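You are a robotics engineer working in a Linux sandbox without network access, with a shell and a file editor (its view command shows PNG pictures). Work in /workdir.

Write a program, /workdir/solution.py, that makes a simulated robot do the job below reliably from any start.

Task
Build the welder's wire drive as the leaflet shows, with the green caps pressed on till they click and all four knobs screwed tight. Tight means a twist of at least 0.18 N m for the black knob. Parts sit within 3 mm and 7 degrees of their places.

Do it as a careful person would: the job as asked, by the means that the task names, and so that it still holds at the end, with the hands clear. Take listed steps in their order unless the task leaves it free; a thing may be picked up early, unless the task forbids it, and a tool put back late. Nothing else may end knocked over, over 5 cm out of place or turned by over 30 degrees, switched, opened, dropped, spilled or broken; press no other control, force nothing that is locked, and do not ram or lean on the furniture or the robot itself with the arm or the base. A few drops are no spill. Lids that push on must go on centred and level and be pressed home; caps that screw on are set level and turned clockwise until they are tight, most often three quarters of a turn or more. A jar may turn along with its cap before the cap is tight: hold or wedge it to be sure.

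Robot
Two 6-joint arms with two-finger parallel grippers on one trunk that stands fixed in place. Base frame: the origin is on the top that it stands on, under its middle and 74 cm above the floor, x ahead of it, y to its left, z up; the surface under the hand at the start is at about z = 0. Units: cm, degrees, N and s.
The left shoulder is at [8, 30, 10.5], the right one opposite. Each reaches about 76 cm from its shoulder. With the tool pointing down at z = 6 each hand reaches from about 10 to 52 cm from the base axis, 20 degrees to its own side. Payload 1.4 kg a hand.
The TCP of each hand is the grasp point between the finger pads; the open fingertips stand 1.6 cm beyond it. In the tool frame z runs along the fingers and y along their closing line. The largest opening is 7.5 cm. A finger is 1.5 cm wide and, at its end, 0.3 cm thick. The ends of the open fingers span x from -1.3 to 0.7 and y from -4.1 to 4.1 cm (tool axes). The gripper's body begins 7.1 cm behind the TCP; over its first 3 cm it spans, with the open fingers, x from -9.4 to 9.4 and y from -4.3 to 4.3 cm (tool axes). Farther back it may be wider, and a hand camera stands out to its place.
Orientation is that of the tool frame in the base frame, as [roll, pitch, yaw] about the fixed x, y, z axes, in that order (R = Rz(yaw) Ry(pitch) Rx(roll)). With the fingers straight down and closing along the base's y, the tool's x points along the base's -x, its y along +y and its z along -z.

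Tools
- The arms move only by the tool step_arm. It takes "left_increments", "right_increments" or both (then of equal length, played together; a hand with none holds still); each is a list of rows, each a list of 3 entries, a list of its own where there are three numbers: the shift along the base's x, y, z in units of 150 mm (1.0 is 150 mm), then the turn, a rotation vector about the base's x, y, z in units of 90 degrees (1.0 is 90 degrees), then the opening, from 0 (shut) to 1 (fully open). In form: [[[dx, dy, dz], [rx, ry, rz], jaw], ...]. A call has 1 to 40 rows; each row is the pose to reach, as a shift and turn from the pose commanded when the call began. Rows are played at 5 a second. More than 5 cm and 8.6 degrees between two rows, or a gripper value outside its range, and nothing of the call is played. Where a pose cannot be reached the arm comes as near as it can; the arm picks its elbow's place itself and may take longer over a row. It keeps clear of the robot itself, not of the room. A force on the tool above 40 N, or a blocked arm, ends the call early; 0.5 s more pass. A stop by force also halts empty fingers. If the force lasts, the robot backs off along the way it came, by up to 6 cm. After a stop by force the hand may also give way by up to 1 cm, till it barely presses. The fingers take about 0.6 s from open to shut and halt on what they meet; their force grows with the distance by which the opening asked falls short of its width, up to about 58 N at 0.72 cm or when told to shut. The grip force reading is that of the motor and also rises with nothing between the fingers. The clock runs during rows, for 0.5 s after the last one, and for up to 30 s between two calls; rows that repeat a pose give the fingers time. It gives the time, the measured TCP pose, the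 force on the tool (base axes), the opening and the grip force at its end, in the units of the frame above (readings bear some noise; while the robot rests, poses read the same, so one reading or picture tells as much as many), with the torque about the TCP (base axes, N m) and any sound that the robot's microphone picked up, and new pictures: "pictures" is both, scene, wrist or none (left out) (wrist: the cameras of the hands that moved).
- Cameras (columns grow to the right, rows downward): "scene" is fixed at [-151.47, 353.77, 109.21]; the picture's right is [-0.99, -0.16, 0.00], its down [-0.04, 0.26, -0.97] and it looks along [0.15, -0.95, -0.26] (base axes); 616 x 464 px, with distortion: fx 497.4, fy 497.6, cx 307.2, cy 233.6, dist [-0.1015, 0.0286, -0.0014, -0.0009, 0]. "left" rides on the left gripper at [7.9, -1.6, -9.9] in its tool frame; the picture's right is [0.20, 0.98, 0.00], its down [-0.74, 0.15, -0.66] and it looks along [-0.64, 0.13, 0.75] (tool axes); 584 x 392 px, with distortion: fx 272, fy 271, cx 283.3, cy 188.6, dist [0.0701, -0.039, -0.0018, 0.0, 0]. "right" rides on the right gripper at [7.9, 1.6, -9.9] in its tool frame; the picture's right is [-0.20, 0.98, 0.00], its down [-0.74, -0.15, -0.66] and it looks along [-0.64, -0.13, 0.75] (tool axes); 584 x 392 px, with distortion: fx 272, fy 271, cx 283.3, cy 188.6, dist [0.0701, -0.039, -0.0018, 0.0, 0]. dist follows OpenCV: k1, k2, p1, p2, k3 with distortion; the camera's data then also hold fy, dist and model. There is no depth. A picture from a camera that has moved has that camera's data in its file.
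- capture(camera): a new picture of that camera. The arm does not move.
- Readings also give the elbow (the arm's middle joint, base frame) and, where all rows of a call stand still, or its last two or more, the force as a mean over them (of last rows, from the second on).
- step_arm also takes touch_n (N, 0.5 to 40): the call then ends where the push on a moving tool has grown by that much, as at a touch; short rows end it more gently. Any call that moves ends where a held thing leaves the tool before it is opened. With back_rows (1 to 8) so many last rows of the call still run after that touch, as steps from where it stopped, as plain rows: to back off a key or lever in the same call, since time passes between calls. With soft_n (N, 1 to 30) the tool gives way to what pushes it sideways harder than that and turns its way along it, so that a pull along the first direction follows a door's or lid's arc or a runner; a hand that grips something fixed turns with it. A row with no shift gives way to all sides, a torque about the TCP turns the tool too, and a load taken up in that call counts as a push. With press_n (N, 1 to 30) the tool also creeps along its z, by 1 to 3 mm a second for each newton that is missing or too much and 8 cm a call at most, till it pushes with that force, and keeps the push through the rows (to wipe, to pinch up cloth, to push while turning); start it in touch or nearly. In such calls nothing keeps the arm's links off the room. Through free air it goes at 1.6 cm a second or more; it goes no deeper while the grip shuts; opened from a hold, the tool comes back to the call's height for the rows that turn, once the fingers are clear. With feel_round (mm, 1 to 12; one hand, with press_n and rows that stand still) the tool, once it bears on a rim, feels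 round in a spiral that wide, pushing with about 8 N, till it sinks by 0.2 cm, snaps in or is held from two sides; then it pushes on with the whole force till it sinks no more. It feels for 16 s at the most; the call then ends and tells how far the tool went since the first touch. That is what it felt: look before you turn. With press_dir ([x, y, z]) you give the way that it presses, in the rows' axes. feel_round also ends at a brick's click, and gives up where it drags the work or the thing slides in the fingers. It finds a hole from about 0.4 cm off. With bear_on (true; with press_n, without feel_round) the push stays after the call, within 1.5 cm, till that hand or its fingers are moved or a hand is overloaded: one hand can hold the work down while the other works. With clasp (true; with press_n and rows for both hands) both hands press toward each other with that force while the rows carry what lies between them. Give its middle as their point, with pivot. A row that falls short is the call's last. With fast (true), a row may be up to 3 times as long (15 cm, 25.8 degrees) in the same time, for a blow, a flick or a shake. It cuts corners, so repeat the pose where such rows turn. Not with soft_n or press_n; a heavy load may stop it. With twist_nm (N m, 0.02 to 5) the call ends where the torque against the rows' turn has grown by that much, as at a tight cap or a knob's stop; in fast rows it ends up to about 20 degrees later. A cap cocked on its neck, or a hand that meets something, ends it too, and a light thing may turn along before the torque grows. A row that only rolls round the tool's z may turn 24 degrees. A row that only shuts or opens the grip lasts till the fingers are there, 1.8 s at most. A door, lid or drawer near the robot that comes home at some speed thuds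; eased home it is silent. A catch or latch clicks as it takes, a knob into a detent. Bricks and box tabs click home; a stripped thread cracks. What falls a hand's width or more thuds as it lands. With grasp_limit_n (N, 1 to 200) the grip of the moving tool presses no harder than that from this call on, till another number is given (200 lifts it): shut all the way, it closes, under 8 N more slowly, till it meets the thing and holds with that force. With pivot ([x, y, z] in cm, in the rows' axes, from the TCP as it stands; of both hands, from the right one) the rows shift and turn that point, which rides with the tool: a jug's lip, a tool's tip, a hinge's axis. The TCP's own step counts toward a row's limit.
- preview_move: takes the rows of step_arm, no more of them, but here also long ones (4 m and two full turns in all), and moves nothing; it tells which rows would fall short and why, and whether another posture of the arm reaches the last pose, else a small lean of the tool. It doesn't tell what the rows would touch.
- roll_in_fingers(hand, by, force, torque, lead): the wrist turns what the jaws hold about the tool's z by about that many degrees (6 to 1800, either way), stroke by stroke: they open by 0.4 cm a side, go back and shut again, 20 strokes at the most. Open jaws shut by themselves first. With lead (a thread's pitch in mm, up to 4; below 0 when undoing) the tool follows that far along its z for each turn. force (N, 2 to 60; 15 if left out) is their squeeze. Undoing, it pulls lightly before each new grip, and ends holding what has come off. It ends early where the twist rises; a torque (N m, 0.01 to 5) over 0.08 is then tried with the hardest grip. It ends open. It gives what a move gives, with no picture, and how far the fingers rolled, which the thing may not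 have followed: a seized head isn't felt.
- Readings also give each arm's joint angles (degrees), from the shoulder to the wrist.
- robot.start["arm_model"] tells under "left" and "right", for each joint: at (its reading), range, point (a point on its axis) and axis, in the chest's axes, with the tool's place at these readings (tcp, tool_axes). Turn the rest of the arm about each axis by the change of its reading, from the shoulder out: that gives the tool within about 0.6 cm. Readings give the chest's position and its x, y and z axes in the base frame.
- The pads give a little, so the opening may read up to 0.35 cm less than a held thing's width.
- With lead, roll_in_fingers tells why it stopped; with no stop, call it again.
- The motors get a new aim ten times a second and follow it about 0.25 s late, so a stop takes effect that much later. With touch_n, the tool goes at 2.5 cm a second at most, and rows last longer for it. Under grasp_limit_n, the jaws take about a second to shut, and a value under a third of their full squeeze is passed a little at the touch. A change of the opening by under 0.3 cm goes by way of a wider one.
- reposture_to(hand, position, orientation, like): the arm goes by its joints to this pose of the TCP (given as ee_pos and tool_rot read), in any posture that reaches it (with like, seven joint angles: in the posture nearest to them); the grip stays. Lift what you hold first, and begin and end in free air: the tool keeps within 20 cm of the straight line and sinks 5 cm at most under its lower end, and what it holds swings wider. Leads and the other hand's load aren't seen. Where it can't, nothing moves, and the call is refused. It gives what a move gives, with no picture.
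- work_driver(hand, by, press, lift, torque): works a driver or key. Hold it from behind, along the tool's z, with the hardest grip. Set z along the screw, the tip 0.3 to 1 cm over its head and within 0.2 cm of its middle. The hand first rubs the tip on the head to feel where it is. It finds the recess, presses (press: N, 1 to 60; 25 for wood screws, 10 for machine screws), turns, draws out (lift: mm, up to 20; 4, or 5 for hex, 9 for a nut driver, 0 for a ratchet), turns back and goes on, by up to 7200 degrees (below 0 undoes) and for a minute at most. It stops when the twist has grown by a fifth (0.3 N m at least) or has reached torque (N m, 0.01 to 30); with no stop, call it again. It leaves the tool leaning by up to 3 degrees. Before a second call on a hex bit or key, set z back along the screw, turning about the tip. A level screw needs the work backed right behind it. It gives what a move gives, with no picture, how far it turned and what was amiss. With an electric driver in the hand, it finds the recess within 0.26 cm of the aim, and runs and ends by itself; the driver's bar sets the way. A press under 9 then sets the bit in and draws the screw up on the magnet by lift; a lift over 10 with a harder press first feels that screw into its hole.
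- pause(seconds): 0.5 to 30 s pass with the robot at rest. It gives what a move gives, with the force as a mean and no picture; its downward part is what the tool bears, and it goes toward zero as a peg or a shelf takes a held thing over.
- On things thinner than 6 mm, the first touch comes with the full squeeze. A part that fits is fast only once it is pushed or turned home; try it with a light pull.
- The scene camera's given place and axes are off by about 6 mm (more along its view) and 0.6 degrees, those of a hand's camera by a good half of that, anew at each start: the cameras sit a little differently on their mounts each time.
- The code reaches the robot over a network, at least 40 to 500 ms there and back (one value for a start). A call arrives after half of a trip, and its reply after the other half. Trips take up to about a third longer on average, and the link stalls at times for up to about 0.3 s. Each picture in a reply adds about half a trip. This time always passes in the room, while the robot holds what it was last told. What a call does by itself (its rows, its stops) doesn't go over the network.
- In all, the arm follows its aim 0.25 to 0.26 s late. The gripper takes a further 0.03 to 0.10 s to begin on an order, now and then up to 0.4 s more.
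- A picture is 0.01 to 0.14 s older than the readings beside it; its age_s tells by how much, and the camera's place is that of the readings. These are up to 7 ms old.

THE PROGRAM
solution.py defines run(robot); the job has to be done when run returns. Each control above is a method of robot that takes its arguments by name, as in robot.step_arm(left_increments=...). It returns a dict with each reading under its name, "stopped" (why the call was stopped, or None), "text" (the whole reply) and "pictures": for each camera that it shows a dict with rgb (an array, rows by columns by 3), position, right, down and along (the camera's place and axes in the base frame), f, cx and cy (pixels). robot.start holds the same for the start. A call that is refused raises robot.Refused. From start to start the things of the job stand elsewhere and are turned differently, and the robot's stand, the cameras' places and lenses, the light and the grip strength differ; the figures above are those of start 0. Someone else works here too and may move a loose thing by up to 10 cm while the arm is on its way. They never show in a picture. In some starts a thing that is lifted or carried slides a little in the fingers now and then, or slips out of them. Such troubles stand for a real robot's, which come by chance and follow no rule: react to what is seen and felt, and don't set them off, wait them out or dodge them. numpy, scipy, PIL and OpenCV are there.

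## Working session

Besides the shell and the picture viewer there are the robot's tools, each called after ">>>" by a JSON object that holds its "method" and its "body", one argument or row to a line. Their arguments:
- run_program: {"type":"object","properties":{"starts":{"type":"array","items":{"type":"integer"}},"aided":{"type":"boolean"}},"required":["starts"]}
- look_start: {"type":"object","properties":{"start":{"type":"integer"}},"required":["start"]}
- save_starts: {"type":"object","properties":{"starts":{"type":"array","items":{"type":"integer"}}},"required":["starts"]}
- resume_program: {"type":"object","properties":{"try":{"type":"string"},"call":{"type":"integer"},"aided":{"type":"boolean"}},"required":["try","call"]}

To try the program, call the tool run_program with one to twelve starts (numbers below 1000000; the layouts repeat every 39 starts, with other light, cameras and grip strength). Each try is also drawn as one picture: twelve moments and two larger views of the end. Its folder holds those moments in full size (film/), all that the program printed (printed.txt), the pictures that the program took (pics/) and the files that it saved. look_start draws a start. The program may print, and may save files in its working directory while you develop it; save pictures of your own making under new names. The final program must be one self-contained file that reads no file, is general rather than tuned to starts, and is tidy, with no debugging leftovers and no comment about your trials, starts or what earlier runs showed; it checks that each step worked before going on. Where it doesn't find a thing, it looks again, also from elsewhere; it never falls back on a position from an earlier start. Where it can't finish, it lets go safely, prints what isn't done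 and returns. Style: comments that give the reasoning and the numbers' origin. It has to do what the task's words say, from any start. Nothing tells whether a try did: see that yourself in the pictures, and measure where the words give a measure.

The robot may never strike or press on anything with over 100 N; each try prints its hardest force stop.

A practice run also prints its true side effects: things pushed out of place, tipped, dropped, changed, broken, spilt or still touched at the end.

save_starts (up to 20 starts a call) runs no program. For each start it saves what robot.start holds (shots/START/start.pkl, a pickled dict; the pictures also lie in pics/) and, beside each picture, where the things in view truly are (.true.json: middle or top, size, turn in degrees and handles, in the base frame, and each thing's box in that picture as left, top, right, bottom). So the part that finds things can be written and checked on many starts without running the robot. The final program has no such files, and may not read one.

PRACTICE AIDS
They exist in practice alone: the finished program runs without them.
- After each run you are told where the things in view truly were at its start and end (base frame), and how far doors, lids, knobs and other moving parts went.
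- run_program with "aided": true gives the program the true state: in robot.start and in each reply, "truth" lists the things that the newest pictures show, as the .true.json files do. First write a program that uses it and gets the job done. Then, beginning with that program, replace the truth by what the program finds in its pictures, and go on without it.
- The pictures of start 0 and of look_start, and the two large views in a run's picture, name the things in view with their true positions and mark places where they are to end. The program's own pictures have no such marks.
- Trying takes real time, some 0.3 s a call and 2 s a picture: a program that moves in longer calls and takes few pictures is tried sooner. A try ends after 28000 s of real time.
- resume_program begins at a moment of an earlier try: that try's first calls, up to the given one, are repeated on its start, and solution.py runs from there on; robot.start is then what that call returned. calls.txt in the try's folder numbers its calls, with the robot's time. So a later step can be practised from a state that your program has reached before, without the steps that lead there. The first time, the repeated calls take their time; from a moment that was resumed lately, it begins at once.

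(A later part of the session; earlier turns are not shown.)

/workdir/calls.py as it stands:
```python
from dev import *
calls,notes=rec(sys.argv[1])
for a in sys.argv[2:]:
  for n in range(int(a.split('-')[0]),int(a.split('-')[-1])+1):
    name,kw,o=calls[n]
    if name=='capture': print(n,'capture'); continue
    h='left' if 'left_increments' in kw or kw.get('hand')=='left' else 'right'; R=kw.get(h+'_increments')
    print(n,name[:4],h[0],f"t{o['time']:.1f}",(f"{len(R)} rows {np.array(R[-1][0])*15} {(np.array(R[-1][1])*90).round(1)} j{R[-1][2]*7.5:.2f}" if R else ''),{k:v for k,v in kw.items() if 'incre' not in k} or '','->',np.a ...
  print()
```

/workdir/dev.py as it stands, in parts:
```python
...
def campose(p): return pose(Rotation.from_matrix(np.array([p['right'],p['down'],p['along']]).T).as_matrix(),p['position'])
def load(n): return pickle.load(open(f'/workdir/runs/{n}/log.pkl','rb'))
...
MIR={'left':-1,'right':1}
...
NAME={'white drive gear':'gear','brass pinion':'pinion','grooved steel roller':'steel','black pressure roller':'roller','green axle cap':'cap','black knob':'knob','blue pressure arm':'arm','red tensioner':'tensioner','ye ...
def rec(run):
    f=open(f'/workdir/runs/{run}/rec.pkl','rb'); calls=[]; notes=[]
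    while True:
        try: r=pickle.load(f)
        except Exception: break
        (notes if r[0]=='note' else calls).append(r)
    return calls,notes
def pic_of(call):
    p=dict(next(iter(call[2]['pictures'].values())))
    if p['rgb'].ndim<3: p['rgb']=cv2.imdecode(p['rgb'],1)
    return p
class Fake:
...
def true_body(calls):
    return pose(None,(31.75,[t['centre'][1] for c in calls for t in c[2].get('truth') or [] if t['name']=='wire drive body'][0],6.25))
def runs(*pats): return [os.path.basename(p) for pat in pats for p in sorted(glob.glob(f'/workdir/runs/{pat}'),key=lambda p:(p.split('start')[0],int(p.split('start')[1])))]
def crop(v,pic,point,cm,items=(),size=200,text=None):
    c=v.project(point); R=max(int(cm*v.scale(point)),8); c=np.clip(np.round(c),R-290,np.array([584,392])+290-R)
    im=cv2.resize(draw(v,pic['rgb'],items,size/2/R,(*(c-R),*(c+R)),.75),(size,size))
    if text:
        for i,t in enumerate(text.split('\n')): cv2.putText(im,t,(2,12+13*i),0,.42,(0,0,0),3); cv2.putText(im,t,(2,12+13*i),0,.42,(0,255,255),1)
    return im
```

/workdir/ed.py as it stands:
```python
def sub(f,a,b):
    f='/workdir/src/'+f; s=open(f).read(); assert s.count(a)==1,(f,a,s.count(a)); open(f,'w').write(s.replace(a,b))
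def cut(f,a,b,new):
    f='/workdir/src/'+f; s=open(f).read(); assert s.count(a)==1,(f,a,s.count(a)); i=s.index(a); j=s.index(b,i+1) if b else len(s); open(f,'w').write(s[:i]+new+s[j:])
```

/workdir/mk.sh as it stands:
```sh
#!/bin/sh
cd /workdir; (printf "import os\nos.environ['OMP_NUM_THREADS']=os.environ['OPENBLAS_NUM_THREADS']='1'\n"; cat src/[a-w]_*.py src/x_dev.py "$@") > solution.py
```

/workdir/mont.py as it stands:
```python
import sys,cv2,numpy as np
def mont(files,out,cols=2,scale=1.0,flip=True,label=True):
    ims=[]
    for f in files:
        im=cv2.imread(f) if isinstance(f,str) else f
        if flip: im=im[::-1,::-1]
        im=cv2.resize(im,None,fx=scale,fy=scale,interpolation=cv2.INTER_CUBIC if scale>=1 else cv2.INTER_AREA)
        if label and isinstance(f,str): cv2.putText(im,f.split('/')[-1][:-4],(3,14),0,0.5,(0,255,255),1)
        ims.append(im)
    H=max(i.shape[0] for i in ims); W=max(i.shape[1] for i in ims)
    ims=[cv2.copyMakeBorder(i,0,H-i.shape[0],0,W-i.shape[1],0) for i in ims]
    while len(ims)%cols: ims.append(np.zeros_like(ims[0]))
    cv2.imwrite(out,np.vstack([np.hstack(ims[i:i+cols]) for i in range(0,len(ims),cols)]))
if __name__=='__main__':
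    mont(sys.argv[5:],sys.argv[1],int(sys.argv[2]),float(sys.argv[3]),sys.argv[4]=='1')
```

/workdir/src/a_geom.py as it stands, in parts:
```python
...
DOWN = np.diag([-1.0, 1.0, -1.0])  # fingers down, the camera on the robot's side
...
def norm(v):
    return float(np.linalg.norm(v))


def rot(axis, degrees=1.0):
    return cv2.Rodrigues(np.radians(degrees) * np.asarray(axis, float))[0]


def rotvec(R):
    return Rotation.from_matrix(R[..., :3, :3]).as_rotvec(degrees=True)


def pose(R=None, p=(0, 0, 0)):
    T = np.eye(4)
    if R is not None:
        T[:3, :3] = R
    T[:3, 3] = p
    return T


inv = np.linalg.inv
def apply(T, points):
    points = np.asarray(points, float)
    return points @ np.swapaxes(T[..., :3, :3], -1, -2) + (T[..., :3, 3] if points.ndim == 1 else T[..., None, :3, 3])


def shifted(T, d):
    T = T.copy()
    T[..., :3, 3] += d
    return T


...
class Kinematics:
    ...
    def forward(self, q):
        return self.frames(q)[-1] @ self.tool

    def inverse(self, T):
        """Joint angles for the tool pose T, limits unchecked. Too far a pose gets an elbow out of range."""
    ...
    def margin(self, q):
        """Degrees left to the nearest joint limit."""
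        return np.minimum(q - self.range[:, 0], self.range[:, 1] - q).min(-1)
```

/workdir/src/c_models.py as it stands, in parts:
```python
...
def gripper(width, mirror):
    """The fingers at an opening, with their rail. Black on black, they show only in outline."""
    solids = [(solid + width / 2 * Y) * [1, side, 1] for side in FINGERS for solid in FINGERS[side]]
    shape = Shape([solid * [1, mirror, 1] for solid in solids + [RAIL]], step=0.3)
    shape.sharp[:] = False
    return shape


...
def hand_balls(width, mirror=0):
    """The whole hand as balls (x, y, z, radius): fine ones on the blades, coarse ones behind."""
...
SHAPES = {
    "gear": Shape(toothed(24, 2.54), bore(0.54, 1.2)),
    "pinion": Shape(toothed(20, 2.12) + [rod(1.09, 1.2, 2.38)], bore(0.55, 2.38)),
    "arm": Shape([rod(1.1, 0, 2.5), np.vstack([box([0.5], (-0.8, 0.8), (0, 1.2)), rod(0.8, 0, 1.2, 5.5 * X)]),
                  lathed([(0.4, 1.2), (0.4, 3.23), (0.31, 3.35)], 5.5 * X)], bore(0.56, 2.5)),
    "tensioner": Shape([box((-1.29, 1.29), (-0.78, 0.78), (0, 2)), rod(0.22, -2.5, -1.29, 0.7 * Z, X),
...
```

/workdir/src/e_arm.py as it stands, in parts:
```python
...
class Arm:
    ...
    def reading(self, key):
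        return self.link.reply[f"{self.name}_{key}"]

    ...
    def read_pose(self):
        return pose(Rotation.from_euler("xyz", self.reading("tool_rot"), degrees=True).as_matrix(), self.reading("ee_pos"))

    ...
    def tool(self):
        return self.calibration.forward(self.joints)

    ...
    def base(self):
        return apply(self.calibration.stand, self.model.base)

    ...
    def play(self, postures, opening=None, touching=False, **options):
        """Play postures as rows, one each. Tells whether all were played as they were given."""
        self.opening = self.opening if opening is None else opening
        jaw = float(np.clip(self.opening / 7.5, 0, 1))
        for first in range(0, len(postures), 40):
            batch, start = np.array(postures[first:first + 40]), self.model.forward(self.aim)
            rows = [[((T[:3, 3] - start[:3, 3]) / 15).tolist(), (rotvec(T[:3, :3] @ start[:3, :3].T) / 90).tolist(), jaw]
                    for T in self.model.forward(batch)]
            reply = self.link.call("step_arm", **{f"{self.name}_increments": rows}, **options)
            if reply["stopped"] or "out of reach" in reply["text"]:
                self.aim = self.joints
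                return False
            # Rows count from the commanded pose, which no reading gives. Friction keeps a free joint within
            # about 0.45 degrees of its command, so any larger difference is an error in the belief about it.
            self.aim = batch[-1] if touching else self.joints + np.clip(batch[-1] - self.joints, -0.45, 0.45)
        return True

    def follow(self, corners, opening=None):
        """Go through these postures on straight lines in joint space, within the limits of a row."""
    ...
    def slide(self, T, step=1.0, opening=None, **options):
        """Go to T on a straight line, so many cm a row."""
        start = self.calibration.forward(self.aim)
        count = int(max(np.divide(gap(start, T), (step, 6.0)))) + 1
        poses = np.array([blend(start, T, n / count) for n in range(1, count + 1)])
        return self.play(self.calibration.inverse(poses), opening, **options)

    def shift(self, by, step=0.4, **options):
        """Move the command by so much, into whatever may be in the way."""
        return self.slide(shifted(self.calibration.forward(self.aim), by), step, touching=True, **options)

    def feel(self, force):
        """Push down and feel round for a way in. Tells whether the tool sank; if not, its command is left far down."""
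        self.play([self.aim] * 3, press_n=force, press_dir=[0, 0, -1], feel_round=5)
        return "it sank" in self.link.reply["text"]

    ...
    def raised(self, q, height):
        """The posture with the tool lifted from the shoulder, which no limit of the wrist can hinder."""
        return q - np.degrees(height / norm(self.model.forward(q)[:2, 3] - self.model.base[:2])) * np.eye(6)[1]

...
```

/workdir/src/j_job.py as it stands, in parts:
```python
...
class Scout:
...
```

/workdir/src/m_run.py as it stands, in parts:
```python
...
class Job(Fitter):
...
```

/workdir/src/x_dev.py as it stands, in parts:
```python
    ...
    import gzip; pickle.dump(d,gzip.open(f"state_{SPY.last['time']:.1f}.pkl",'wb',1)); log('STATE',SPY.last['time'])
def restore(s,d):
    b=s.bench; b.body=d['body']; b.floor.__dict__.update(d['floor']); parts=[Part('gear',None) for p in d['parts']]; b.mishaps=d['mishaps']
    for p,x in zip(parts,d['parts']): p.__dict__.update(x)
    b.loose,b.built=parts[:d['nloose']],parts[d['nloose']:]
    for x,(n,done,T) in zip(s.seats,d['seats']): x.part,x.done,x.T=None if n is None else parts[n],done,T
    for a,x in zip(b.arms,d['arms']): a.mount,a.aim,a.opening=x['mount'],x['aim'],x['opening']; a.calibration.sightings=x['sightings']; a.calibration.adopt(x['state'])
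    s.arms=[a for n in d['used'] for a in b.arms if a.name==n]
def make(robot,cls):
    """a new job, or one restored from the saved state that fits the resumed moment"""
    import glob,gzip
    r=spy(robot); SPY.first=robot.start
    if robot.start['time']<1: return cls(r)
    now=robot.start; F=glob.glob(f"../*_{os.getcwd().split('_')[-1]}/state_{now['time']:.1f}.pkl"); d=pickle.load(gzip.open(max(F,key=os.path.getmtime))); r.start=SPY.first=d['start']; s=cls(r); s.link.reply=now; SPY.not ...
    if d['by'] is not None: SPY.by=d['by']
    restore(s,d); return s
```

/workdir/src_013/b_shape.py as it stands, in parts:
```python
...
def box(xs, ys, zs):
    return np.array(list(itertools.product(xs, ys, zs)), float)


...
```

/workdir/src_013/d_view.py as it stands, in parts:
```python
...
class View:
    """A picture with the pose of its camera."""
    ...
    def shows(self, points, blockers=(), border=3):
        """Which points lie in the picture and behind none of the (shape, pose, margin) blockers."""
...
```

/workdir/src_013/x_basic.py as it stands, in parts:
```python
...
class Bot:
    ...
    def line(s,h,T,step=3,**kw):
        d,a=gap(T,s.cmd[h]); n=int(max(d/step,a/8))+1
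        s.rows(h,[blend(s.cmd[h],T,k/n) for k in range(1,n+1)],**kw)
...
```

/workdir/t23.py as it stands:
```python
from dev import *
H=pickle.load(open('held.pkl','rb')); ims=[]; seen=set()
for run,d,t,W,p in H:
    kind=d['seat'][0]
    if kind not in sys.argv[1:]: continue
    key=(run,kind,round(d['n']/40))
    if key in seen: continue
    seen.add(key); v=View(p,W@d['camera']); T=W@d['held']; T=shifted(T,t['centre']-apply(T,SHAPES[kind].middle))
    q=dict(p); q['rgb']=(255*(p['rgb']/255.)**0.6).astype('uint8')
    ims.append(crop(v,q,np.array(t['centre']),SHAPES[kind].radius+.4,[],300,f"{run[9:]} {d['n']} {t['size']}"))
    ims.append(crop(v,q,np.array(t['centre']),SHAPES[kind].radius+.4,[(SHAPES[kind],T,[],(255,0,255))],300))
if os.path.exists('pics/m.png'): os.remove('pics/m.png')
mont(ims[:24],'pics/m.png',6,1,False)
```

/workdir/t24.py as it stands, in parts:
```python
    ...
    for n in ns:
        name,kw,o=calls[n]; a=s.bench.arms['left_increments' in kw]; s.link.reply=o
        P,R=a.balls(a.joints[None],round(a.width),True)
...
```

View /workdir/pics/m1.png

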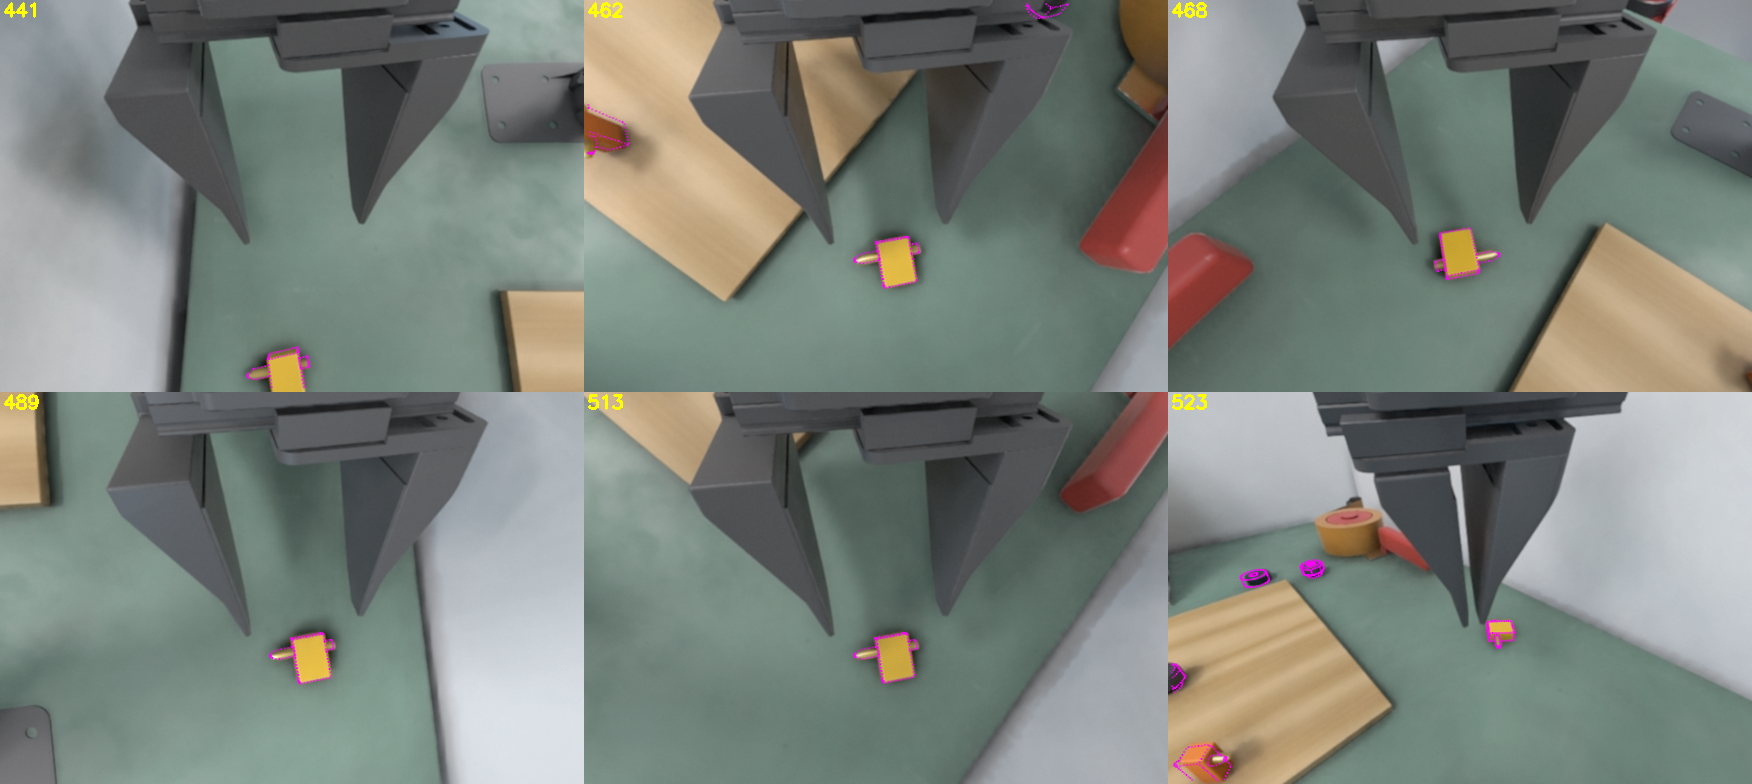

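View /workdir/pics/m2.png

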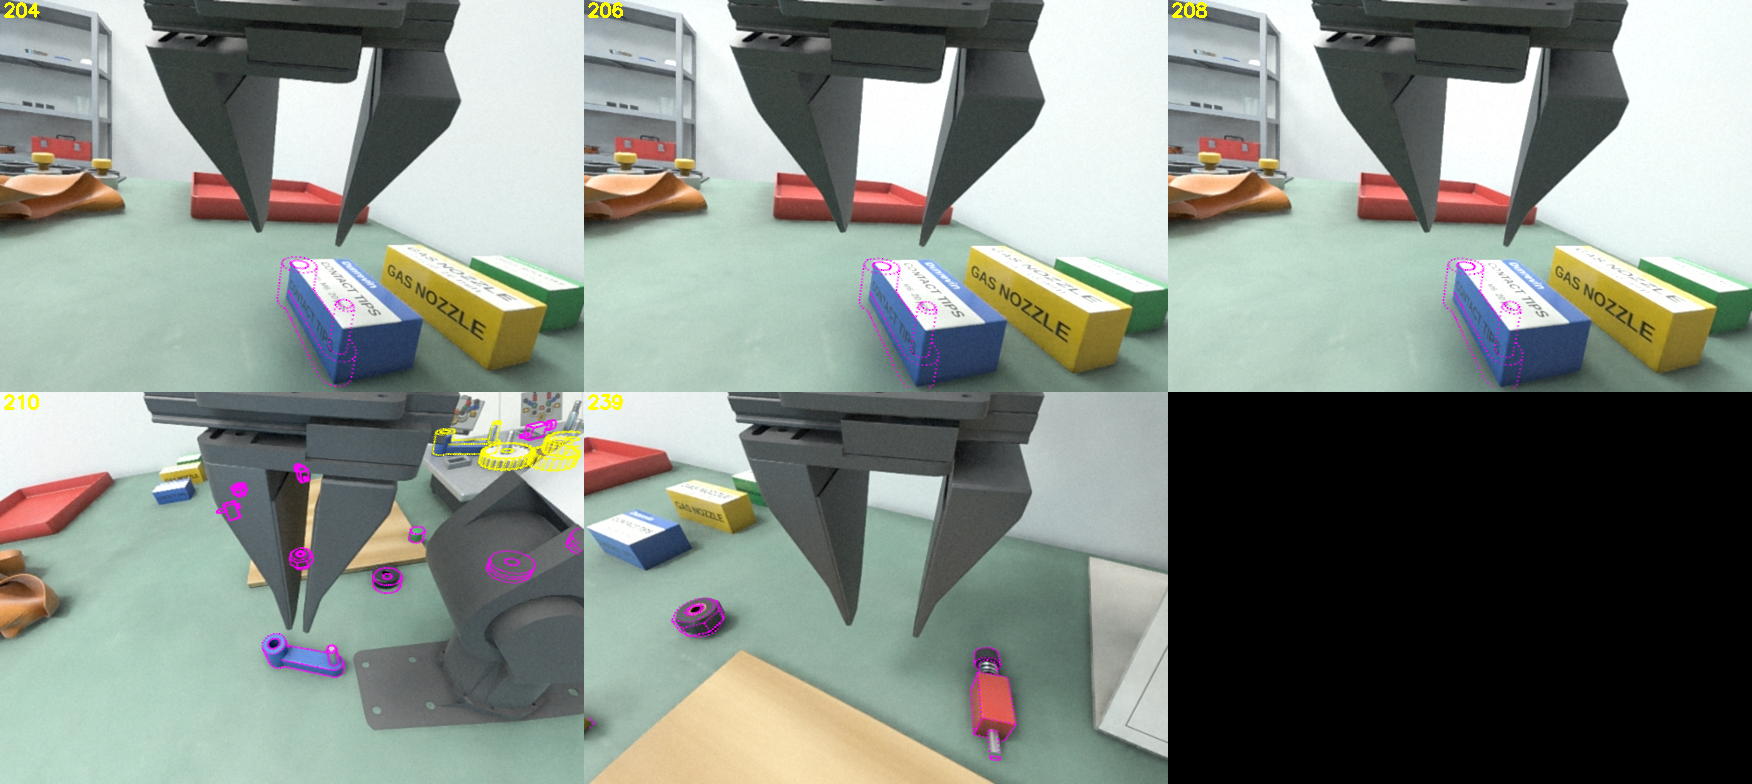

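```bash
cd /workdir && cat > where.py <<'E'
"""where.py run x y z [from] : crops of a true place in all noticed pictures"""
from dev import *
run=sys.argv[1]; P=np.array(sys.argv[2:5],float); calls,notes=rec(run); TB=true_body(calls); ims=[]
for _,tag,d in notes:
    if tag!='notice' or d['n']<int((sys.argv[5:]or[0])[0]): continue
    p=pic_of(calls[d['n']]); v=View(p,d['camera']); pt=apply(d['body']@inv(TB),P)
    if v.shows(pt[None],[(gripper(round(d['w'],1),MIR[d['h']]),d['camera']@inv(d['mount']),0)])[0] and norm(pt-v.eye)<50:
        ims.append((norm(pt-v.eye),crop(v,p,pt,4,[(SHAPES[x[0]],x[1],[],(255,0,255)) for x in d['loose']],200,f"{d['n']} d{norm(pt-v.eye):.0f}")))
if os.path.exists('pics/m.png'): os.remove('pics/m.png')
mont([i for _,i in sorted(ims,key=lambda x:x[0])[:16]],'pics/m.png',8,1,False)
E
python3 where.py 016_start3 50.3 2.1 1.4; python3 calls.py 016_start19 490-491 386-388 537-539 | cut -c1-200;  awk '$1>=452 && $1<=537' runs/016_start0/log.txt | grep -E "part|above|down|>>|felt|fit_in" | cut -c1-170; awk '$1>=556 && $1<=644' runs/016_start3/log.txt | grep -E "part|above|down|>>|felt|fit_in|carrier" | cut -c1-170
```

```text
490 step r t922.0 3 rows [-1.66 -0.12 -2.28] [-0.9  1.8 -0.2] j5.50  -> [ 12.02 -54.13   3.06] [-175.4  -40.1  176.3] w 5.42 0.0 F [0.9, -0.6, 0.7] [0.04, 0.02, -0.03] 
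491 step r t923.1 2 rows [-1.19 -0.12 -1.36] [-0.1 -0.1  0. ] j5.50  -> [ 11.29 -54.36   2.18] [-176.3  -39.8  177.6] w 5.4 0.1 F [5.4, -2.0, 7.8] [0.37, -0.78, -0.24] 

386 capture
387 step r t735.7 3 rows [-0.02  0.02 -2.17] [-0. -0. -0.] j0.00  -> [ 18.7  -54.93   3.73] [-177.3  -46.1   -1.5] w 3.89 35.3 F [0.9, 1.8, 2.0] [0.04, 0.07, 0.06] 
388 step r t737.3 4 rows [-0.01  0.01 -1.29] [ 0. -0. -0.] j0.00  -> [ 18.68 -54.92   3.78] [-177.9  -46.8   -1.2] w 3.89 36.5 F [-2.1, 4.8, 13.5] [-0.46, 1.58, -0.69] 

537 capture
538 step r t993.7 2 rows [-0.03  0.04 -1.85] [ 0.1  0.  -0. ] j0.00  -> [ 26.48 -48.36   4.21] [-176.2  -46.6   -1.9] w 3.89 36.1 F [0.2, -0.1, 0.8] [0.05, 0.01, -0.03] 
539 step r t995.2 4 rows [-0.02  0.02 -1.3 ] [ 0.  0. -0.] j0.00  -> [ 26.5  -48.29   3.77] [-176.2  -47.1   -2. ] w 3.89 35.9 F [-6.7, 6.3, 18.2] [-0.58, 2.27, -1.1] 

458 745s c62 fit_in cost 0.9 lean 2 [  47.    2.  109.   68.   88. -106.]
460 749s c62   part [-0.09  0.11  3.28] tilt 0.4 TRUE [0.18 0.09 0.17] tilt 2 yaw 165.0
464 753s c62   above [0.04 0.02 2.89]
465 754s c62   down 1.69 [-0.03  0.05  1.83] [1.6, -1.7, 0.8]
466 755s c62   down 0.49 [ 0.01 -0.03  1.02] [1.0, -1.2, 4.5]
467 756s c62   down -0.40 [-0.01 -0.01  0.96] [-1.1, -0.2, 9.0]
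468 773s c62    >> None | the left tool went since the first touch: [-0.05, 0.02, 0.01]
473 777s c62   part [-0.16  0.2   3.66] tilt 0.4 TRUE [0.24 0.1  0.19] tilt 2 yaw 165.0
478 781s c62   above [ 0.01 -0.03  2.83]
479 782s c62   down 1.63 [ 0.07 -0.07  2.15] [-0.5, 0.4, 0.1]
480 784s c62   down 0.43 [-0.04 -0.1   0.95] [0.6, -1.0, 1.5]
481 785s c62   down -0.40 [-0.05 -0.09  0.91] [0.6, -0.9, 7.4]
482 801s c62    >> None | the left tool went since the first touch: [-0.06, 0.01, 0.01]
487 805s c62   part [-0.16  0.1   3.62] tilt 0.2 TRUE [0.15 0.1  0.23] tilt 2 yaw 165.0
490 808s c62   above [-0.01  0.02  2.83]
491 809s c62   down 1.63 [-0.12  0.    1.57] [0.4, 1.1, 0.9]
492 810s c62   down 0.43 [-0.    0.06  0.95] [0.9, -1.6, 5.1]
493 812s c62   down -0.40 [-0.04 -0.01  0.91] [-0.2, -0.9, 10.4]
494 828s c63    >> None | the left tool went since the first touch: [-0.04, 0.01, 0.0]
504 846s c63   set down [17.97 54.13  0.07] [-0.07  0.14  0.05] [0.7, -0.4, 3.2]
518 866s c64 fit_in cost 0.9 lean 1 [ 44.  12.  98.  70.  88. -46.]
520 870s c64   part [-0.08 -0.01  3.49] tilt 0.5 TRUE [-0.03  0.11  0.16] tilt 2 yaw 56.0
525 875s c64   above [ 0.1  -0.06  2.88]
526 876s c64   down 1.68 [ 0.03 -0.04  1.79] [3.3, -2.4, 1.3]
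527 877s c64   down 0.48 [0.05 0.05 1.05] [2.3, -3.1, 4.7]
528 881s c64    >> stopped in row 3 (left hand): it sank and bears again, or is held from two sides; the commanded pose is now the measured one | the left tool went since
528 881s c64   felt [ 0.1   0.01 -0.15] [-0.3, 0.3, -1.0] [-0.38 -0.51  0.11]
530 883s c64   down -0.40 [ 0.13 -0.05 -0.22] [0.2, -0.3, 2.7]
531 883s c64   part [-0.   -0.32  0.04] tilt 6.6 TRUE [-0.01  0.35 -0.08] tilt 1 yaw 55.0
564 919s c62 fit_in cost 2.2 lean 16 [ 22.  -2. 110.  55.  86.  -4.]
566 922s c62   part [-0.18  0.39  2.04] tilt 3.4 
566 922s c62   carrier sup 0.42 len 432 [ 0.04 -0.19 -0.03]
571 927s c62   above [-0.    0.03  1.35]
572 928s c62   down 0.15 [-0.08  0.02  0.37] [0.1, -0.4, 1.5]
573 929s c62   down -0.40 [-0.05 -0.03  0.2 ] [1.5, 0.3, 4.5]
582 939s c62   part [-0.05 -0.18  2.24] tilt 1.6 
582 939s c62   carrier sup 0.44 len 464 [ 0.05 -0.11 -0.04]
587 944s c62   above [0.01 0.   1.3 ]
588 945s c62   down 0.10 [-0.01 -0.03  0.39] [0.3, 0.6, 1.0]
589 946s c62   down -0.40 [ 0.04 -0.01  0.22] [1.7, -0.6, 4.4]
598 956s c63   part [-0.07 -0.14  2.02] tilt 4.3 
598 956s c63   carrier sup 0.40 len 467 [ 0.06  0.03 -0.04]
600 958s c63   above [ 0.05 -0.04  1.34]
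601 959s c63   down 0.14 [ 0.04 -0.05  0.45] [0.2, 0.0, 0.8]
602 960s c63   down -0.40 [0.07 0.04 0.08] [0.3, -0.3, 2.1]
615 977s c63   set down [11.98 -4.06  0.2 ] [-0.03 -0.09  0.19] [-2.2, -1.5, 6.7]
628 993s c64 fit_in cost 0.7 lean 2 [ 43.  10.  98.  71.  90. -91.]
630 997s c64   part [-0.08  0.01  2.35] tilt 0.4 
630 997s c64   carrier sup 0.60 len 337 [-0.01 -0.01 -0.05]
632 999s c64   above [0.01 0.02 1.36]
633 1000s c64   down 0.16 [ 0.02 -0.01  0.82] [3.0, 3.6, 7.6]
634 1004s c64    >> stopped in row 3 (right hand): it sank and bears again, or is held from two sides; the commanded pose is now the measured one | the right tool went si
634 1004s c64   felt [ 0.01 -0.03  0.05] [1.1, 1.7, -0.4] [ 0.63 -1.96  0.26]
636 1006s c64   down -0.40 [0.05 0.03 0.  ] [1.0, 1.7, 3.4]
638 1007s c65   part [-0.02  0.05  0.08] tilt 1.0 
638 1007s c65   carrier sup 0.62 len 342 [ 0.   -0.02 -0.05]
643 1012s c65   carrier sup 0.65 len 303 [ 0.01  0.01 -0.05]
```

View /workdir/pics/m.png

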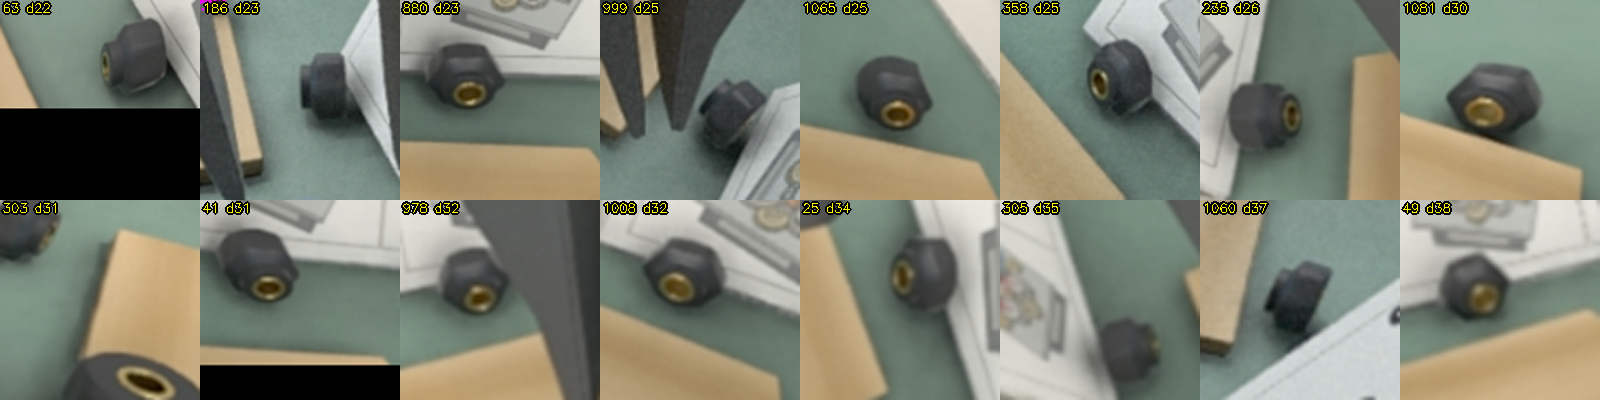

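```bash
cd /workdir && cat >> dev.py <<'E'
def job_at(run,n,calls=None):
    """the job as saved last before call n, with that call's readings"""
    import gzip
    calls=calls or rec(run)[0]; t=[c[2]['time'] for c in calls[:n+1] if c[0]!='capture'][-1]
    F=sorted(glob.glob(f'/workdir/runs/{run}/state_*.pkl'),key=lambda f:float(f.split('_')[-1][:-4])); F=[f for f in F if float(f.split('_')[-1][:-4])<=t+.05] or F[:1]
    d=pickle.load(gzip.open(F[-1])); s=Job(Fake(d['start'])); src=open('/workdir/src/x_dev.py').read(); exec(src[src.index('def restore'):src.index('def make')],globals()); restore(s,d)
    s.link.reply=[c[2] for c in calls[:n+1] if c[0]!='capture'][-1]; return s
def log(*a): pass
E
cat > t25.py <<'E'
from dev import *
run='016_start19'; calls,notes=rec(run)
for n in (388,464,491,514,516,518,539):
    s=job_at(run,n,calls); a=s.bench.arms[0]; T=a.tool; H=hand_balls(round(a.width,1),1); low=apply(T,H[:,:3])[:,2]-H[:,3]
    print(n,'tcp',T[:3,3],'read z',a.read_pose[2,3],'up in tool',T[2,:3],'corner',apply(T,box([-9.4],(-4.3,4.3),[-7.1]))[:,2],'balls',low[-17:].min().round(2),'fingers',apply(T,gripper(round(a.width,1),1).corners)[:,2].min().round(2))
print(a.calibration.offsets,a.calibration.sag,rotvec(a.calibration.hand),a.calibration.hand[:3,3],rotvec(a.calibration.stand),a.calibration.stand[:3,3])
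s0=Scout(Fake(calls[0][2])); p=calls[0][2]['pictures']['right']; m0=inv(s0.bench.arms[0].read_pose)@campose(p); print(a.mount[:3,3],m0[:3,3],rotvec(a.mount@inv(m0)))
E
python3 t25.py
```

```text
388 tcp [ 16.98 -52.02   3.31] read z 3.78 up in tool [ 0.71  0.01 -0.7 ] corner [1.6  1.69] balls 1.92 fingers 1.99
464 tcp [ 27.37 -44.69   2.75] read z 2.25 up in tool [ 0.61 -0.02 -0.79] corner [2.69 2.51] balls 2.8 fingers 1.31
491 tcp [  9.52 -52.2    2.53] read z 2.18 up in tool [ 0.65 -0.03 -0.76] corner [1.9  1.68] balls 2.01 fingers 1.11
514 tcp [ 19.5  -50.51   3.53] read z 3.0 up in tool [ 0.65 -0.05 -0.76] corner [2.96 2.53] balls 2.89 fingers 2.04
516 tcp [ 19.51 -50.55   3.48] read z 2.95 up in tool [ 0.65 -0.05 -0.76] corner [2.9 2.5] balls 2.85 fingers 2.0
518 tcp [ 19.49 -50.56   3.47] read z 2.94 up in tool [ 0.65 -0.04 -0.75] corner [2.86 2.48] balls 2.83 fingers 2.0
539 tcp [ 25.07 -46.06   3.27] read z 3.77 up in tool [ 0.71  0.   -0.7 ] corner [1.57 1.58] balls 1.88 fingers 1.98
[-0.85 -0.32 -0.47  0.83  1.96 -3.48] [0.   0.04 0.05 0.49 0.44 0.  ] [-0.06 -0.29 -0.08] [-0.03 -0.02  0.12] [-0.22 -0.56 -2.17] [ 0.99  3.24 -0.37]
[ 7.97  1.81 -9.81] [ 7.89  1.6  -9.96] [-0.31  0.61  0.08]
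```

```bash
cd /workdir && cat > src/x_probe.py <<'E'
LIMIT,TROUBLES=2300,12
def run(robot):
    s=make(robot,Job); a=s.arms[0]; out=[]; spot=a.base+np.array([-3,-29,0]); spot[2]=0
    # the hand's back leans toward +x
    for side,cases in ((0,[(0,0,2),(25,0,2),(32,0,2),(38,0,2),(38,0,7),(46,0,2),(58,0,2),(72,0,2),(46,12,2),(46,-12,2),(46,12,7),(46,-12,7)]),(180,[(0,0,2),(38,0,2),(46,0,2),(52,0,2),(60,0,2),(72,0,2),(58,12,2),(58,-12,2)])):
        for lean,tilt,w in cases:
            R=rot(X,tilt)@rot(Y,lean)@rot(Z,side)@DOWN; h=max(3.5,-apply(pose(R),box((-10.5,9.4),(-4.3,4.3),[-6]))[:,2].min()+1.5); T=pose(R,spot+h*Z); q=a.calibration.inverse(T)
            if a.model.margin(q)<2: log('skip',side,lean,tilt,q); continue
            try:
                if not out: a.follow([a.raised(a.aim,10),a.raised(q,12)],w)
                a.follow([a.raised(q,3),q],w); a.play([a.aim]*3)
                a.slide(shifted(T,-(h-.3)*Z),0.3,touch_n=5); a.shift(-0.9*Z); a.play([a.aim]*3,touching=True)
                B=a.tool; out.append((side,lean,tilt,w,B)); print(side,lean,tilt,w,'z',B[2,3].round(2),'up',B[2,:3].round(3),'F',np.array(a.reading('wrist_force')),np.array(a.reading('torque')))
                a.follow([a.raised(a.aim,5)])
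            except Trouble as t: print(t)
    pickle.dump(out,open('probe.pkl','wb'))
E
./mk.sh src/x_probe.py; grep -m1 STATE runs/016_start4/log.txt; sed -n 33,38p runs/016_start4/calls.txt | cut -c1-100
```

```text
35 93s c10 STATE 92.6
33 86.9 s capture
34 92.6 s step_arm
35 92.7 s capture
36 100.5 s step_arm
37 100.7 s capture
38 107.4 s step_arm
```

>>> {"method": "resume_program", "body": {
  "try": "016_start4",
  "call": 35,
  "aided": true
}}

```text
start 4: the program crashed; ended at 93 s after 0 calls; force stops 0; side effects: none; picture: runs/017_start4/film.png
truly, at the start (base frame, cm): white drive gear middle [28.9, -8.7, 1.5], turned 82.0 degrees; white drive gear middle [29.6, -74.9, 0.6], turned 146.0 degrees; grooved steel roller middle [31.1, -64.0, 1.5], turned -145.0 degrees; blue pressure arm middle [23.4, -51.1, 2.6], turned 163.0 degrees; black pressure roller middle [45.2, -71.8, 1.1], turned 177.0 degrees; yellow wire guide middle [38.6, -73.6, 1.4], turned -129.0 degrees; brass pinion middle [47.5, 2.0, 1.8], turned 95.0 degrees; orange middle guide middle [46.1, -61.9, 2.3], turned -174.0 degrees; black knob middle [49.2, -29.6, 0.9], turned -178.0 degrees; green axle cap middle [45.4, -67.0, 1.6], turned 173.0 degrees; black knob middle [23.0, -76.3, 0.9], turned -17.0 degrees; drive parts board middle [34.6, -60.0, 0.5], turned -87.0 degrees; contact tip box middle [53.5, 20.0, 1.4], turned -90.0 degrees; orange spatter blanket middle [24.5, 38.9, 2.3], its own corners [[22.6, 40.0, 0.1], [19.7, 25.6, 2.7], [24.0, 37.9, 6.7], [31.9, 54.5, 0.6]], 24% lying open; gas nozzle box middle [61.5, 20.0, 1.8], turned -90.0 degrees; wire drive body middle [33.5, -35.0, 4.9], turned -90.0 degrees
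truly, at the end (base frame, cm): white drive gear middle [28.9, -8.7, 1.5], turned 82.0 degrees; white drive gear middle [29.6, -74.9, 0.6], turned 146.0 degrees; blue pressure arm middle [23.4, -51.1, 2.6], turned 163.0 degrees; red tensioner middle [13.6, -42.3, 1.0], turned 104.0 degrees; yellow wire guide middle [38.6, -73.6, 1.4], turned -129.0 degrees; brass pinion middle [47.5, 2.0, 1.8], turned 95.0 degrees; green axle cap middle [16.5, -31.8, 0.7], turned 174.0 degrees; black knob middle [36.9, -17.0, 1.8], turned 157.0 degrees; black knob middle [23.0, -76.3, 0.9], turned -17.0 degrees; wire drive body middle [33.5, -35.0, 4.9], turned -90.0 degrees; drive parts board middle [34.6, -60.0, 0.5], turned -87.0 degrees; orange spatter blanket middle [24.5, 38.9, 2.3], its own corners [[22.6, 40.0, 0.1], [19.7, 25.6, 2.7], [24.0, 37.9, 6.7], [31.9, 54.5, 0.6]], 24% lying open
Traceback (most recent call last):
  File "solution.py", line 1999, in run
    s=make(robot,Job); a=s.arms[0]; out=[]; spot=a.base+np.array([-3,-29,0]); spot[2]=0
  File "solution.py", line 1994, in make
    now=robot.start; F=glob.glob(f"../*_{os.getcwd().split('_')[-1]}/state_{now['time']:.1f}.pkl"); d=pickle.load(gzip.open(max(F,key=os.path.getmtime))); r.start=SPY.first=d['start']; s=cls(r); s.link.reply=now; SPY.note('first',d['start'])
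                                                                                                                            ~~~^^^^^^^^^^^^^^^^^^^^^^^^
ValueError: max() iterable argument is empty
```

```bash
cd /workdir && python3 - <<'E'
from ed import *
sub('x_dev.py','''F=glob.glob(f"../*_{os.getcwd().split('_')[-1]}/state_{now['time']:.1f}.pkl"); d=pickle.load(gzip.open(max(F,key=os.path.getmtime)))''','''F=glob.glob(f"../*_{os.getcwd().split('_')[-1]}/state_*.pkl"); d=pickle.load(gzip.open(min(F,key=lambda f:(round(abs(float(f.split('_')[-1][:-4])+.05-now['time']),1),-os.path.getmtime(f)))))''')
E
./mk.sh src/x_probe.py
```

```text
(no output)
```

>>> {"method": "resume_program", "body": {
  "try": "016_start4",
  "call": 35,
  "aided": true
}}

```text
start 4: the program ran to its end; ended at 248 s after 91 calls; force stops 0; side effects: none; picture: runs/018_start4/film.png
truly, at the start (base frame, cm): white drive gear middle [28.9, -8.7, 1.5], turned 82.0 degrees; white drive gear middle [29.6, -74.9, 0.6], turned 146.0 degrees; grooved steel roller middle [31.1, -64.0, 1.5], turned -145.0 degrees; blue pressure arm middle [23.4, -51.1, 2.6], turned 163.0 degrees; black pressure roller middle [45.2, -71.8, 1.1], turned 177.0 degrees; yellow wire guide middle [38.6, -73.6, 1.4], turned -129.0 degrees; brass pinion middle [47.5, 2.0, 1.8], turned 95.0 degrees; orange middle guide middle [46.1, -61.9, 2.3], turned -174.0 degrees; black knob middle [49.2, -29.6, 0.9], turned -178.0 degrees; green axle cap middle [45.4, -67.0, 1.6], turned 173.0 degrees; black knob middle [23.0, -76.3, 0.9], turned -17.0 degrees; drive parts board middle [34.6, -60.0, 0.5], turned -87.0 degrees; contact tip box middle [53.5, 20.0, 1.4], turned -90.0 degrees; orange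 spatter blanket middle [24.5, 38.9, 2.3], its own corners [[22.6, 40.0, 0.1], [19.7, 25.6, 2.7], [24.0, 37.9, 6.7], [31.9, 54.5, 0.6]], 24% lying open; gas nozzle box middle [61.5, 20.0, 1.8], turned -90.0 degrees; wire drive body middle [33.5, -35.0, 4.9], turned -90.0 degrees
truly, at the end (base frame, cm): white drive gear middle [28.9, -8.7, 1.5], turned 82.0 degrees; brass pinion middle [47.5, 2.0, 1.8], turned 95.0 degrees; drive parts board middle [34.6, -60.0, 0.5], turned -87.0 degrees; wire drive body middle [33.5, -35.0, 4.9], turned -90.0 degrees; orange spatter blanket middle [24.5, 38.9, 2.3], its own corners [[22.6, 40.0, 0.1], [19.7, 25.6, 2.7], [24.0, 37.9, 6.7], [31.9, 54.5, 0.6]], 24% lying open
truly, parts that move: brown carton left bottom flap turns from 90 (shut) to 0 (open) degrees: 0 at the start, 0 to 0 on the way, 0 at the end
0 0 0 2 z 1.54 up [ 0.01 -0.   -1.  ] F [ 0.8 -0.2  7.9] [ 0.13 -0.13 -0.03]
0 25 0 2 z 1.73 up [ 0.42 -0.01 -0.91] F [0.3 0.  5.2] [ 0.11 -0.1  -0.04]
0 32 0 2 z 1.73 up [ 0.54 -0.01 -0.84] F [0.7 1.2 5.1] [ 0.09 -0.12 -0.05]
0 38 0 2 z 1.69 up [ 0.62  0.   -0.78] F [1.7 0.7 5. ] [ 0.12 -0.09 -0.04]
0 38 0 7 z 1.74 up [ 0.62 -0.01 -0.79] F [1.2 1.3 4.3] [ 0.22 -0.14 -0.11]
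0 46 0 2 z 3.01 up [ 0.72  0.   -0.7 ] F [-0.5  0.6  6.5] [ 0.13 -0.73 -0.11]
0 58 0 2 z 5.13 up [ 0.85  0.   -0.53] F [ 0.2 -0.9  5.7] [ 0.12 -0.63 -0.16]
0 46 12 2 z 3.55 up [ 0.7   0.2  -0.68] F [0.8 0.8 5.9] [-0.11 -0.68  0.02]
0 46 -12 2 z 3.5 up [ 0.7  -0.21 -0.69] F [0.3 1.3 6.9] [ 0.22 -0.82 -0.05]
0 46 12 7 z 4.08 up [ 0.71  0.2  -0.68] F [0.5 0.7 6.3] [-0.19 -0.61  0.1 ]
0 46 -12 7 z 4.06 up [ 0.7  -0.21 -0.69] F [0.2 1.2 6.4] [ 0.27 -0.7  -0.03]
180 0 0 2 z 1.53 up [-0.01 -0.   -1.  ] F [-0.3 -0.1  6.5] [ 0.01  0.03 -0.01]
180 38 0 2 z 1.61 up [-0.61  0.   -0.79] F [ 1.5 -1.8  7.2] [ 0.17 -0.09 -0.06]
180 46 0 2 z 1.53 up [-0.72  0.01 -0.69] F [0.7 0.2 5.7] [ 0.09 -0.04 -0.05]
180 52 0 2 z 1.46 up [-0.79  0.   -0.61] F [0.7 0.1 5.3] [ 0.11 -0.1  -0.05]
```

```bash
cd /workdir && cat > t26.py <<'E'
"""calibration height error at picks: true height of the part, against where readings + true hold put it"""
from dev import *
for run in runs(*sys.argv[1:]):
    calls,notes=rec(run); TB=true_body(calls); line=[]; last=None
    for _,tag,d in notes:
        if tag!='sight' or d['held'] is None: continue
        kind=d['seat'][0]; g=max(n for n in range(d['n']) if 'grasp_limit_n' in calls[n][1])
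        if g==last: continue
        last=g; W=TB@inv(d['body']); m=apply(W@d['held'],SHAPES[kind].middle); c=[t for t in calls[d['n']][2].get('truth') or [] if NAME.get(t['name'])==kind and norm(t['centre']-m)<1.5]
        if not c: continue
        inhand=apply(d['mount']@inv(W@d['camera']),np.array(c[0]['centre']))
        s=job_at(run,g,calls); a=s.bench.arms[d['h']=='left']; p=apply(W@a.tool,inhand); h=max(n for n in range(g) if calls[n][0]=='capture')
        c=[t for t in calls[h][2].get('truth') or [] if NAME.get(t['name'])==kind and norm(t['centre']-p)<2]
        if c: line.append(f"{kind[:3]} {a.name[0]}{norm(a.tool[:2,3]-a.base[:2]):.0f} {c[0]['centre'][2]-p[2]:+.2f}")
    print(run,' | '.join(line))
E
python3 t26.py '016_*'; cat > t27.py <<'E'
"""true command minus reading, by joint"""
from dev import *
for run in runs(*sys.argv[1:]):
  calls,_=rec(run); s=Scout(Fake(calls[0][2]))
  for a in s.bench.arms:
    s.link.reply=calls[0][2]; C=None; D=[]; prev=a.joints; R=[]
    for n,(name,kw,o) in enumerate(calls):
        rows=kw.get(a.name+'_increments')
        if not rows: continue
        if C is None: C=a.read_pose
        s.link.reply=o; Q=[a.model.inverse(C)]+[a.model.inverse(pose(rot(r[1],90)@C[:3,:3],C[:3,3]+15*np.array(r[0]))) for r in rows]; C=a.model.forward(Q[-1])
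        if o['stopped'] or 'press_n' in kw or 'out of reach' in o['text']: break
        D.append((Q[-1]-a.joints,Q[-1]-Q[max(len(Q)-4,0)],a.joints-prev,len(rows),norm(C[:2,3]-a.model.base[:2]),C[2,3])); prev=a.joints
    if len(D)<50: continue
    E,M,J,N,Rr,H=map(np.array,zip(*D)); still=np.r_[abs(M[1:]).max(1)<1e-6,False]; print(run,a.name,len(D))
    for j in range(6):
        f=lambda m:f"{np.median(E[m,j]):+.2f}({np.subtract(*np.percentile(E[m,j],(84,16)))/2:.2f})" if m.sum()>2 else '-'
        print('  j',j,'up',f(M[:,j]>1),'down',f(M[:,j]<-1),'far up',f((M[:,j]>1)&(Rr>38)),'far down',f((M[:,j]<-1)&(Rr>38)),'creep after',np.percentile(abs(J[np.flatnonzero(still)+1,j]),(50,90)))
E
python3 t27.py 016_start3 016_start4 016_start19
```

```text
016_start0 pin l32 -0.14 | gea l19 -0.00 | gea l48 -0.00 | arm l29 +0.09 | arm l18 -0.24 | ten l46 -0.19 | ten l27 -0.17 | yel l43 -0.11 | yel l38 +0.03 | ora l35 +0.00 | ste l21 -0.00 | ste l13 +0.13 | ste l27 -0.23 | rol l44 +0.01 | rol l13 -0.01 | cap l18 -0.08 | cap l43 -0.16 | kno l21 -0.07 | kno l25 -0.17
016_start3 pin r39 -0.18 | gea r24 -0.20 | gea r47 +0.02 | arm r41 -0.24 | arm r49 +0.06 | ten r24 -0.02 | ten r36 -0.15 | yel r22 +0.10 | yel r37 +0.15 | ora r41 +0.01 | ste r17 +0.09 | ste r37 -0.02 | rol r26 -0.00 | rol r52 -0.19 | cap r10 -0.11 | kno r36 -0.11
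016_start4 pin r25 -0.06 | gea r31 +0.23 | gea r50 -0.14 | arm r29 +0.22 | arm r25 -0.15 | ten r14 -0.03 | ten r25 +0.09 | yel r14 +0.06 | yel r34 +0.27 | ora r32 +0.16 | ste r42 +0.03 | ste r42 +0.04 | rol r20 +0.25 | rol r34 +0.31 | cap r10 +0.08 | cap r53 -0.01 | kno r33 +0.03 | kno r42 -0.07 | kno r49 +0.28
016_start19 pin r33 -0.16 | gea r25 -0.19 | gea l30 +0.10 | arm r19 +0.03 | arm l27 -0.20 | ten r41 -0.02 | ten r27 -0.16 | ten r33 -0.09 | yel r33 +0.07 | yel r28 -0.16 | ora r18 -0.01 | ste l25 +0.15 | ste r28 +0.11 | rol r42 -0.01 | rol r47 -0.14 | cap r30 -0.01 | kno l28 -0.01 | kno l26 -0.18
016_start3 right 100
  j 0 up +0.16(0.20) down -0.26(0.10) far up - far down - creep after [0.03 0.17]
  j 1 up +0.31(0.31) down -0.32(0.21) far up +0.39(0.36) far down - creep after [0.17 4.18]
  j 2 up +0.32(0.37) down -0.30(0.47) far up +0.14(0.39) far down -0.02(0.64) creep after [0.06 0.39]
  j 3 up +0.23(0.39) down -0.45(0.37) far up +0.25(0.43) far down -0.24(0.49) creep after [0.03 0.16]
  j 4 up +0.06(0.19) down -0.40(0.22) far up - far down - creep after [0.05 0.18]
  j 5 up +0.13(0.22) down -0.31(0.07) far up +0.10(0.09) far down - creep after [0.03 0.14]
016_start3 left 131
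  j 0 up +0.09(0.39) down -0.14(0.80) far up +0.00(0.30) far down -0.14(0.11) creep after [0.09 0.17]
  j 1 up -0.09(1.16) down -0.62(0.70) far up -0.28(1.19) far down -0.28(0.84) creep after [0.21 4.1 ]
  j 2 up +0.45(0.66) down +0.22(1.20) far up +0.70(1.14) far down +0.13(2.00) creep after [0.28 0.78]
  j 3 up +0.04(0.91) down -0.83(0.61) far up +0.15(1.48) far down -0.83(0.67) creep after [0.26 0.68]
  j 4 up +0.40(0.26) down -0.07(1.23) far up +0.32(0.37) far down -0.17(0.56) creep after [0.11 0.19]
  j 5 up +0.21(0.34) down -0.39(0.31) far up +0.20(0.31) far down -0.55(0.33) creep after [0.05 0.23]
016_start4 right 67
  j 0 up +0.13(0.21) down -0.06(0.14) far up - far down - creep after [0.11 0.21]
  j 1 up +0.33(0.29) down -0.19(0.28) far up +0.44(0.26) far down - creep after [0.22 4.97]
  j 2 up +0.19(0.38) down -0.35(0.26) far up - far down -0.23(0.41) creep after [0.02 0.3 ]
  j 3 up +0.20(0.15) down -0.24(0.33) far up - far down +0.06(0.14) creep after [0.14 0.32]
  j 4 up +0.45(0.15) down - far up - far down - creep after [0.02 0.07]
  j 5 up +0.34(0.16) down -0.10(0.20) far up - far down -0.24(0.03) creep after [0.1  0.16]
016_start19 right 149
  j 0 up -0.04(0.18) down -0.19(0.31) far up -0.04(0.13) far down - creep after [0.11 0.22]
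  j 1 up -0.09(0.43) down -0.32(0.32) far up -0.01(0.48) far down - creep after [0.09 3.46]
  j 2 up +0.35(0.40) down -0.25(0.61) far up +0.94(0.09) far down -0.08(0.70) creep after [0.1  0.48]
  j 3 up +0.24(0.30) down -0.36(0.28) far up +0.14(0.35) far down -0.58(0.13) creep after [0.17 0.38]
  j 4 up +0.22(0.18) down -0.09(0.24) far up - far down - creep after [0.08 0.22]
  j 5 up +0.23(0.10) down -0.31(0.16) far up - far down -0.32(0.11) creep after [0.05 0.17]
```

```bash
cd /workdir && sed -i "s/key=(run,kind,round(d\['n'\]\/40))/key=(run,kind)/; s/ims\[:24\]/ims[:30]/" t23.py && python3 t23.py steel roller cap yellow
```

```text
(no output)
```

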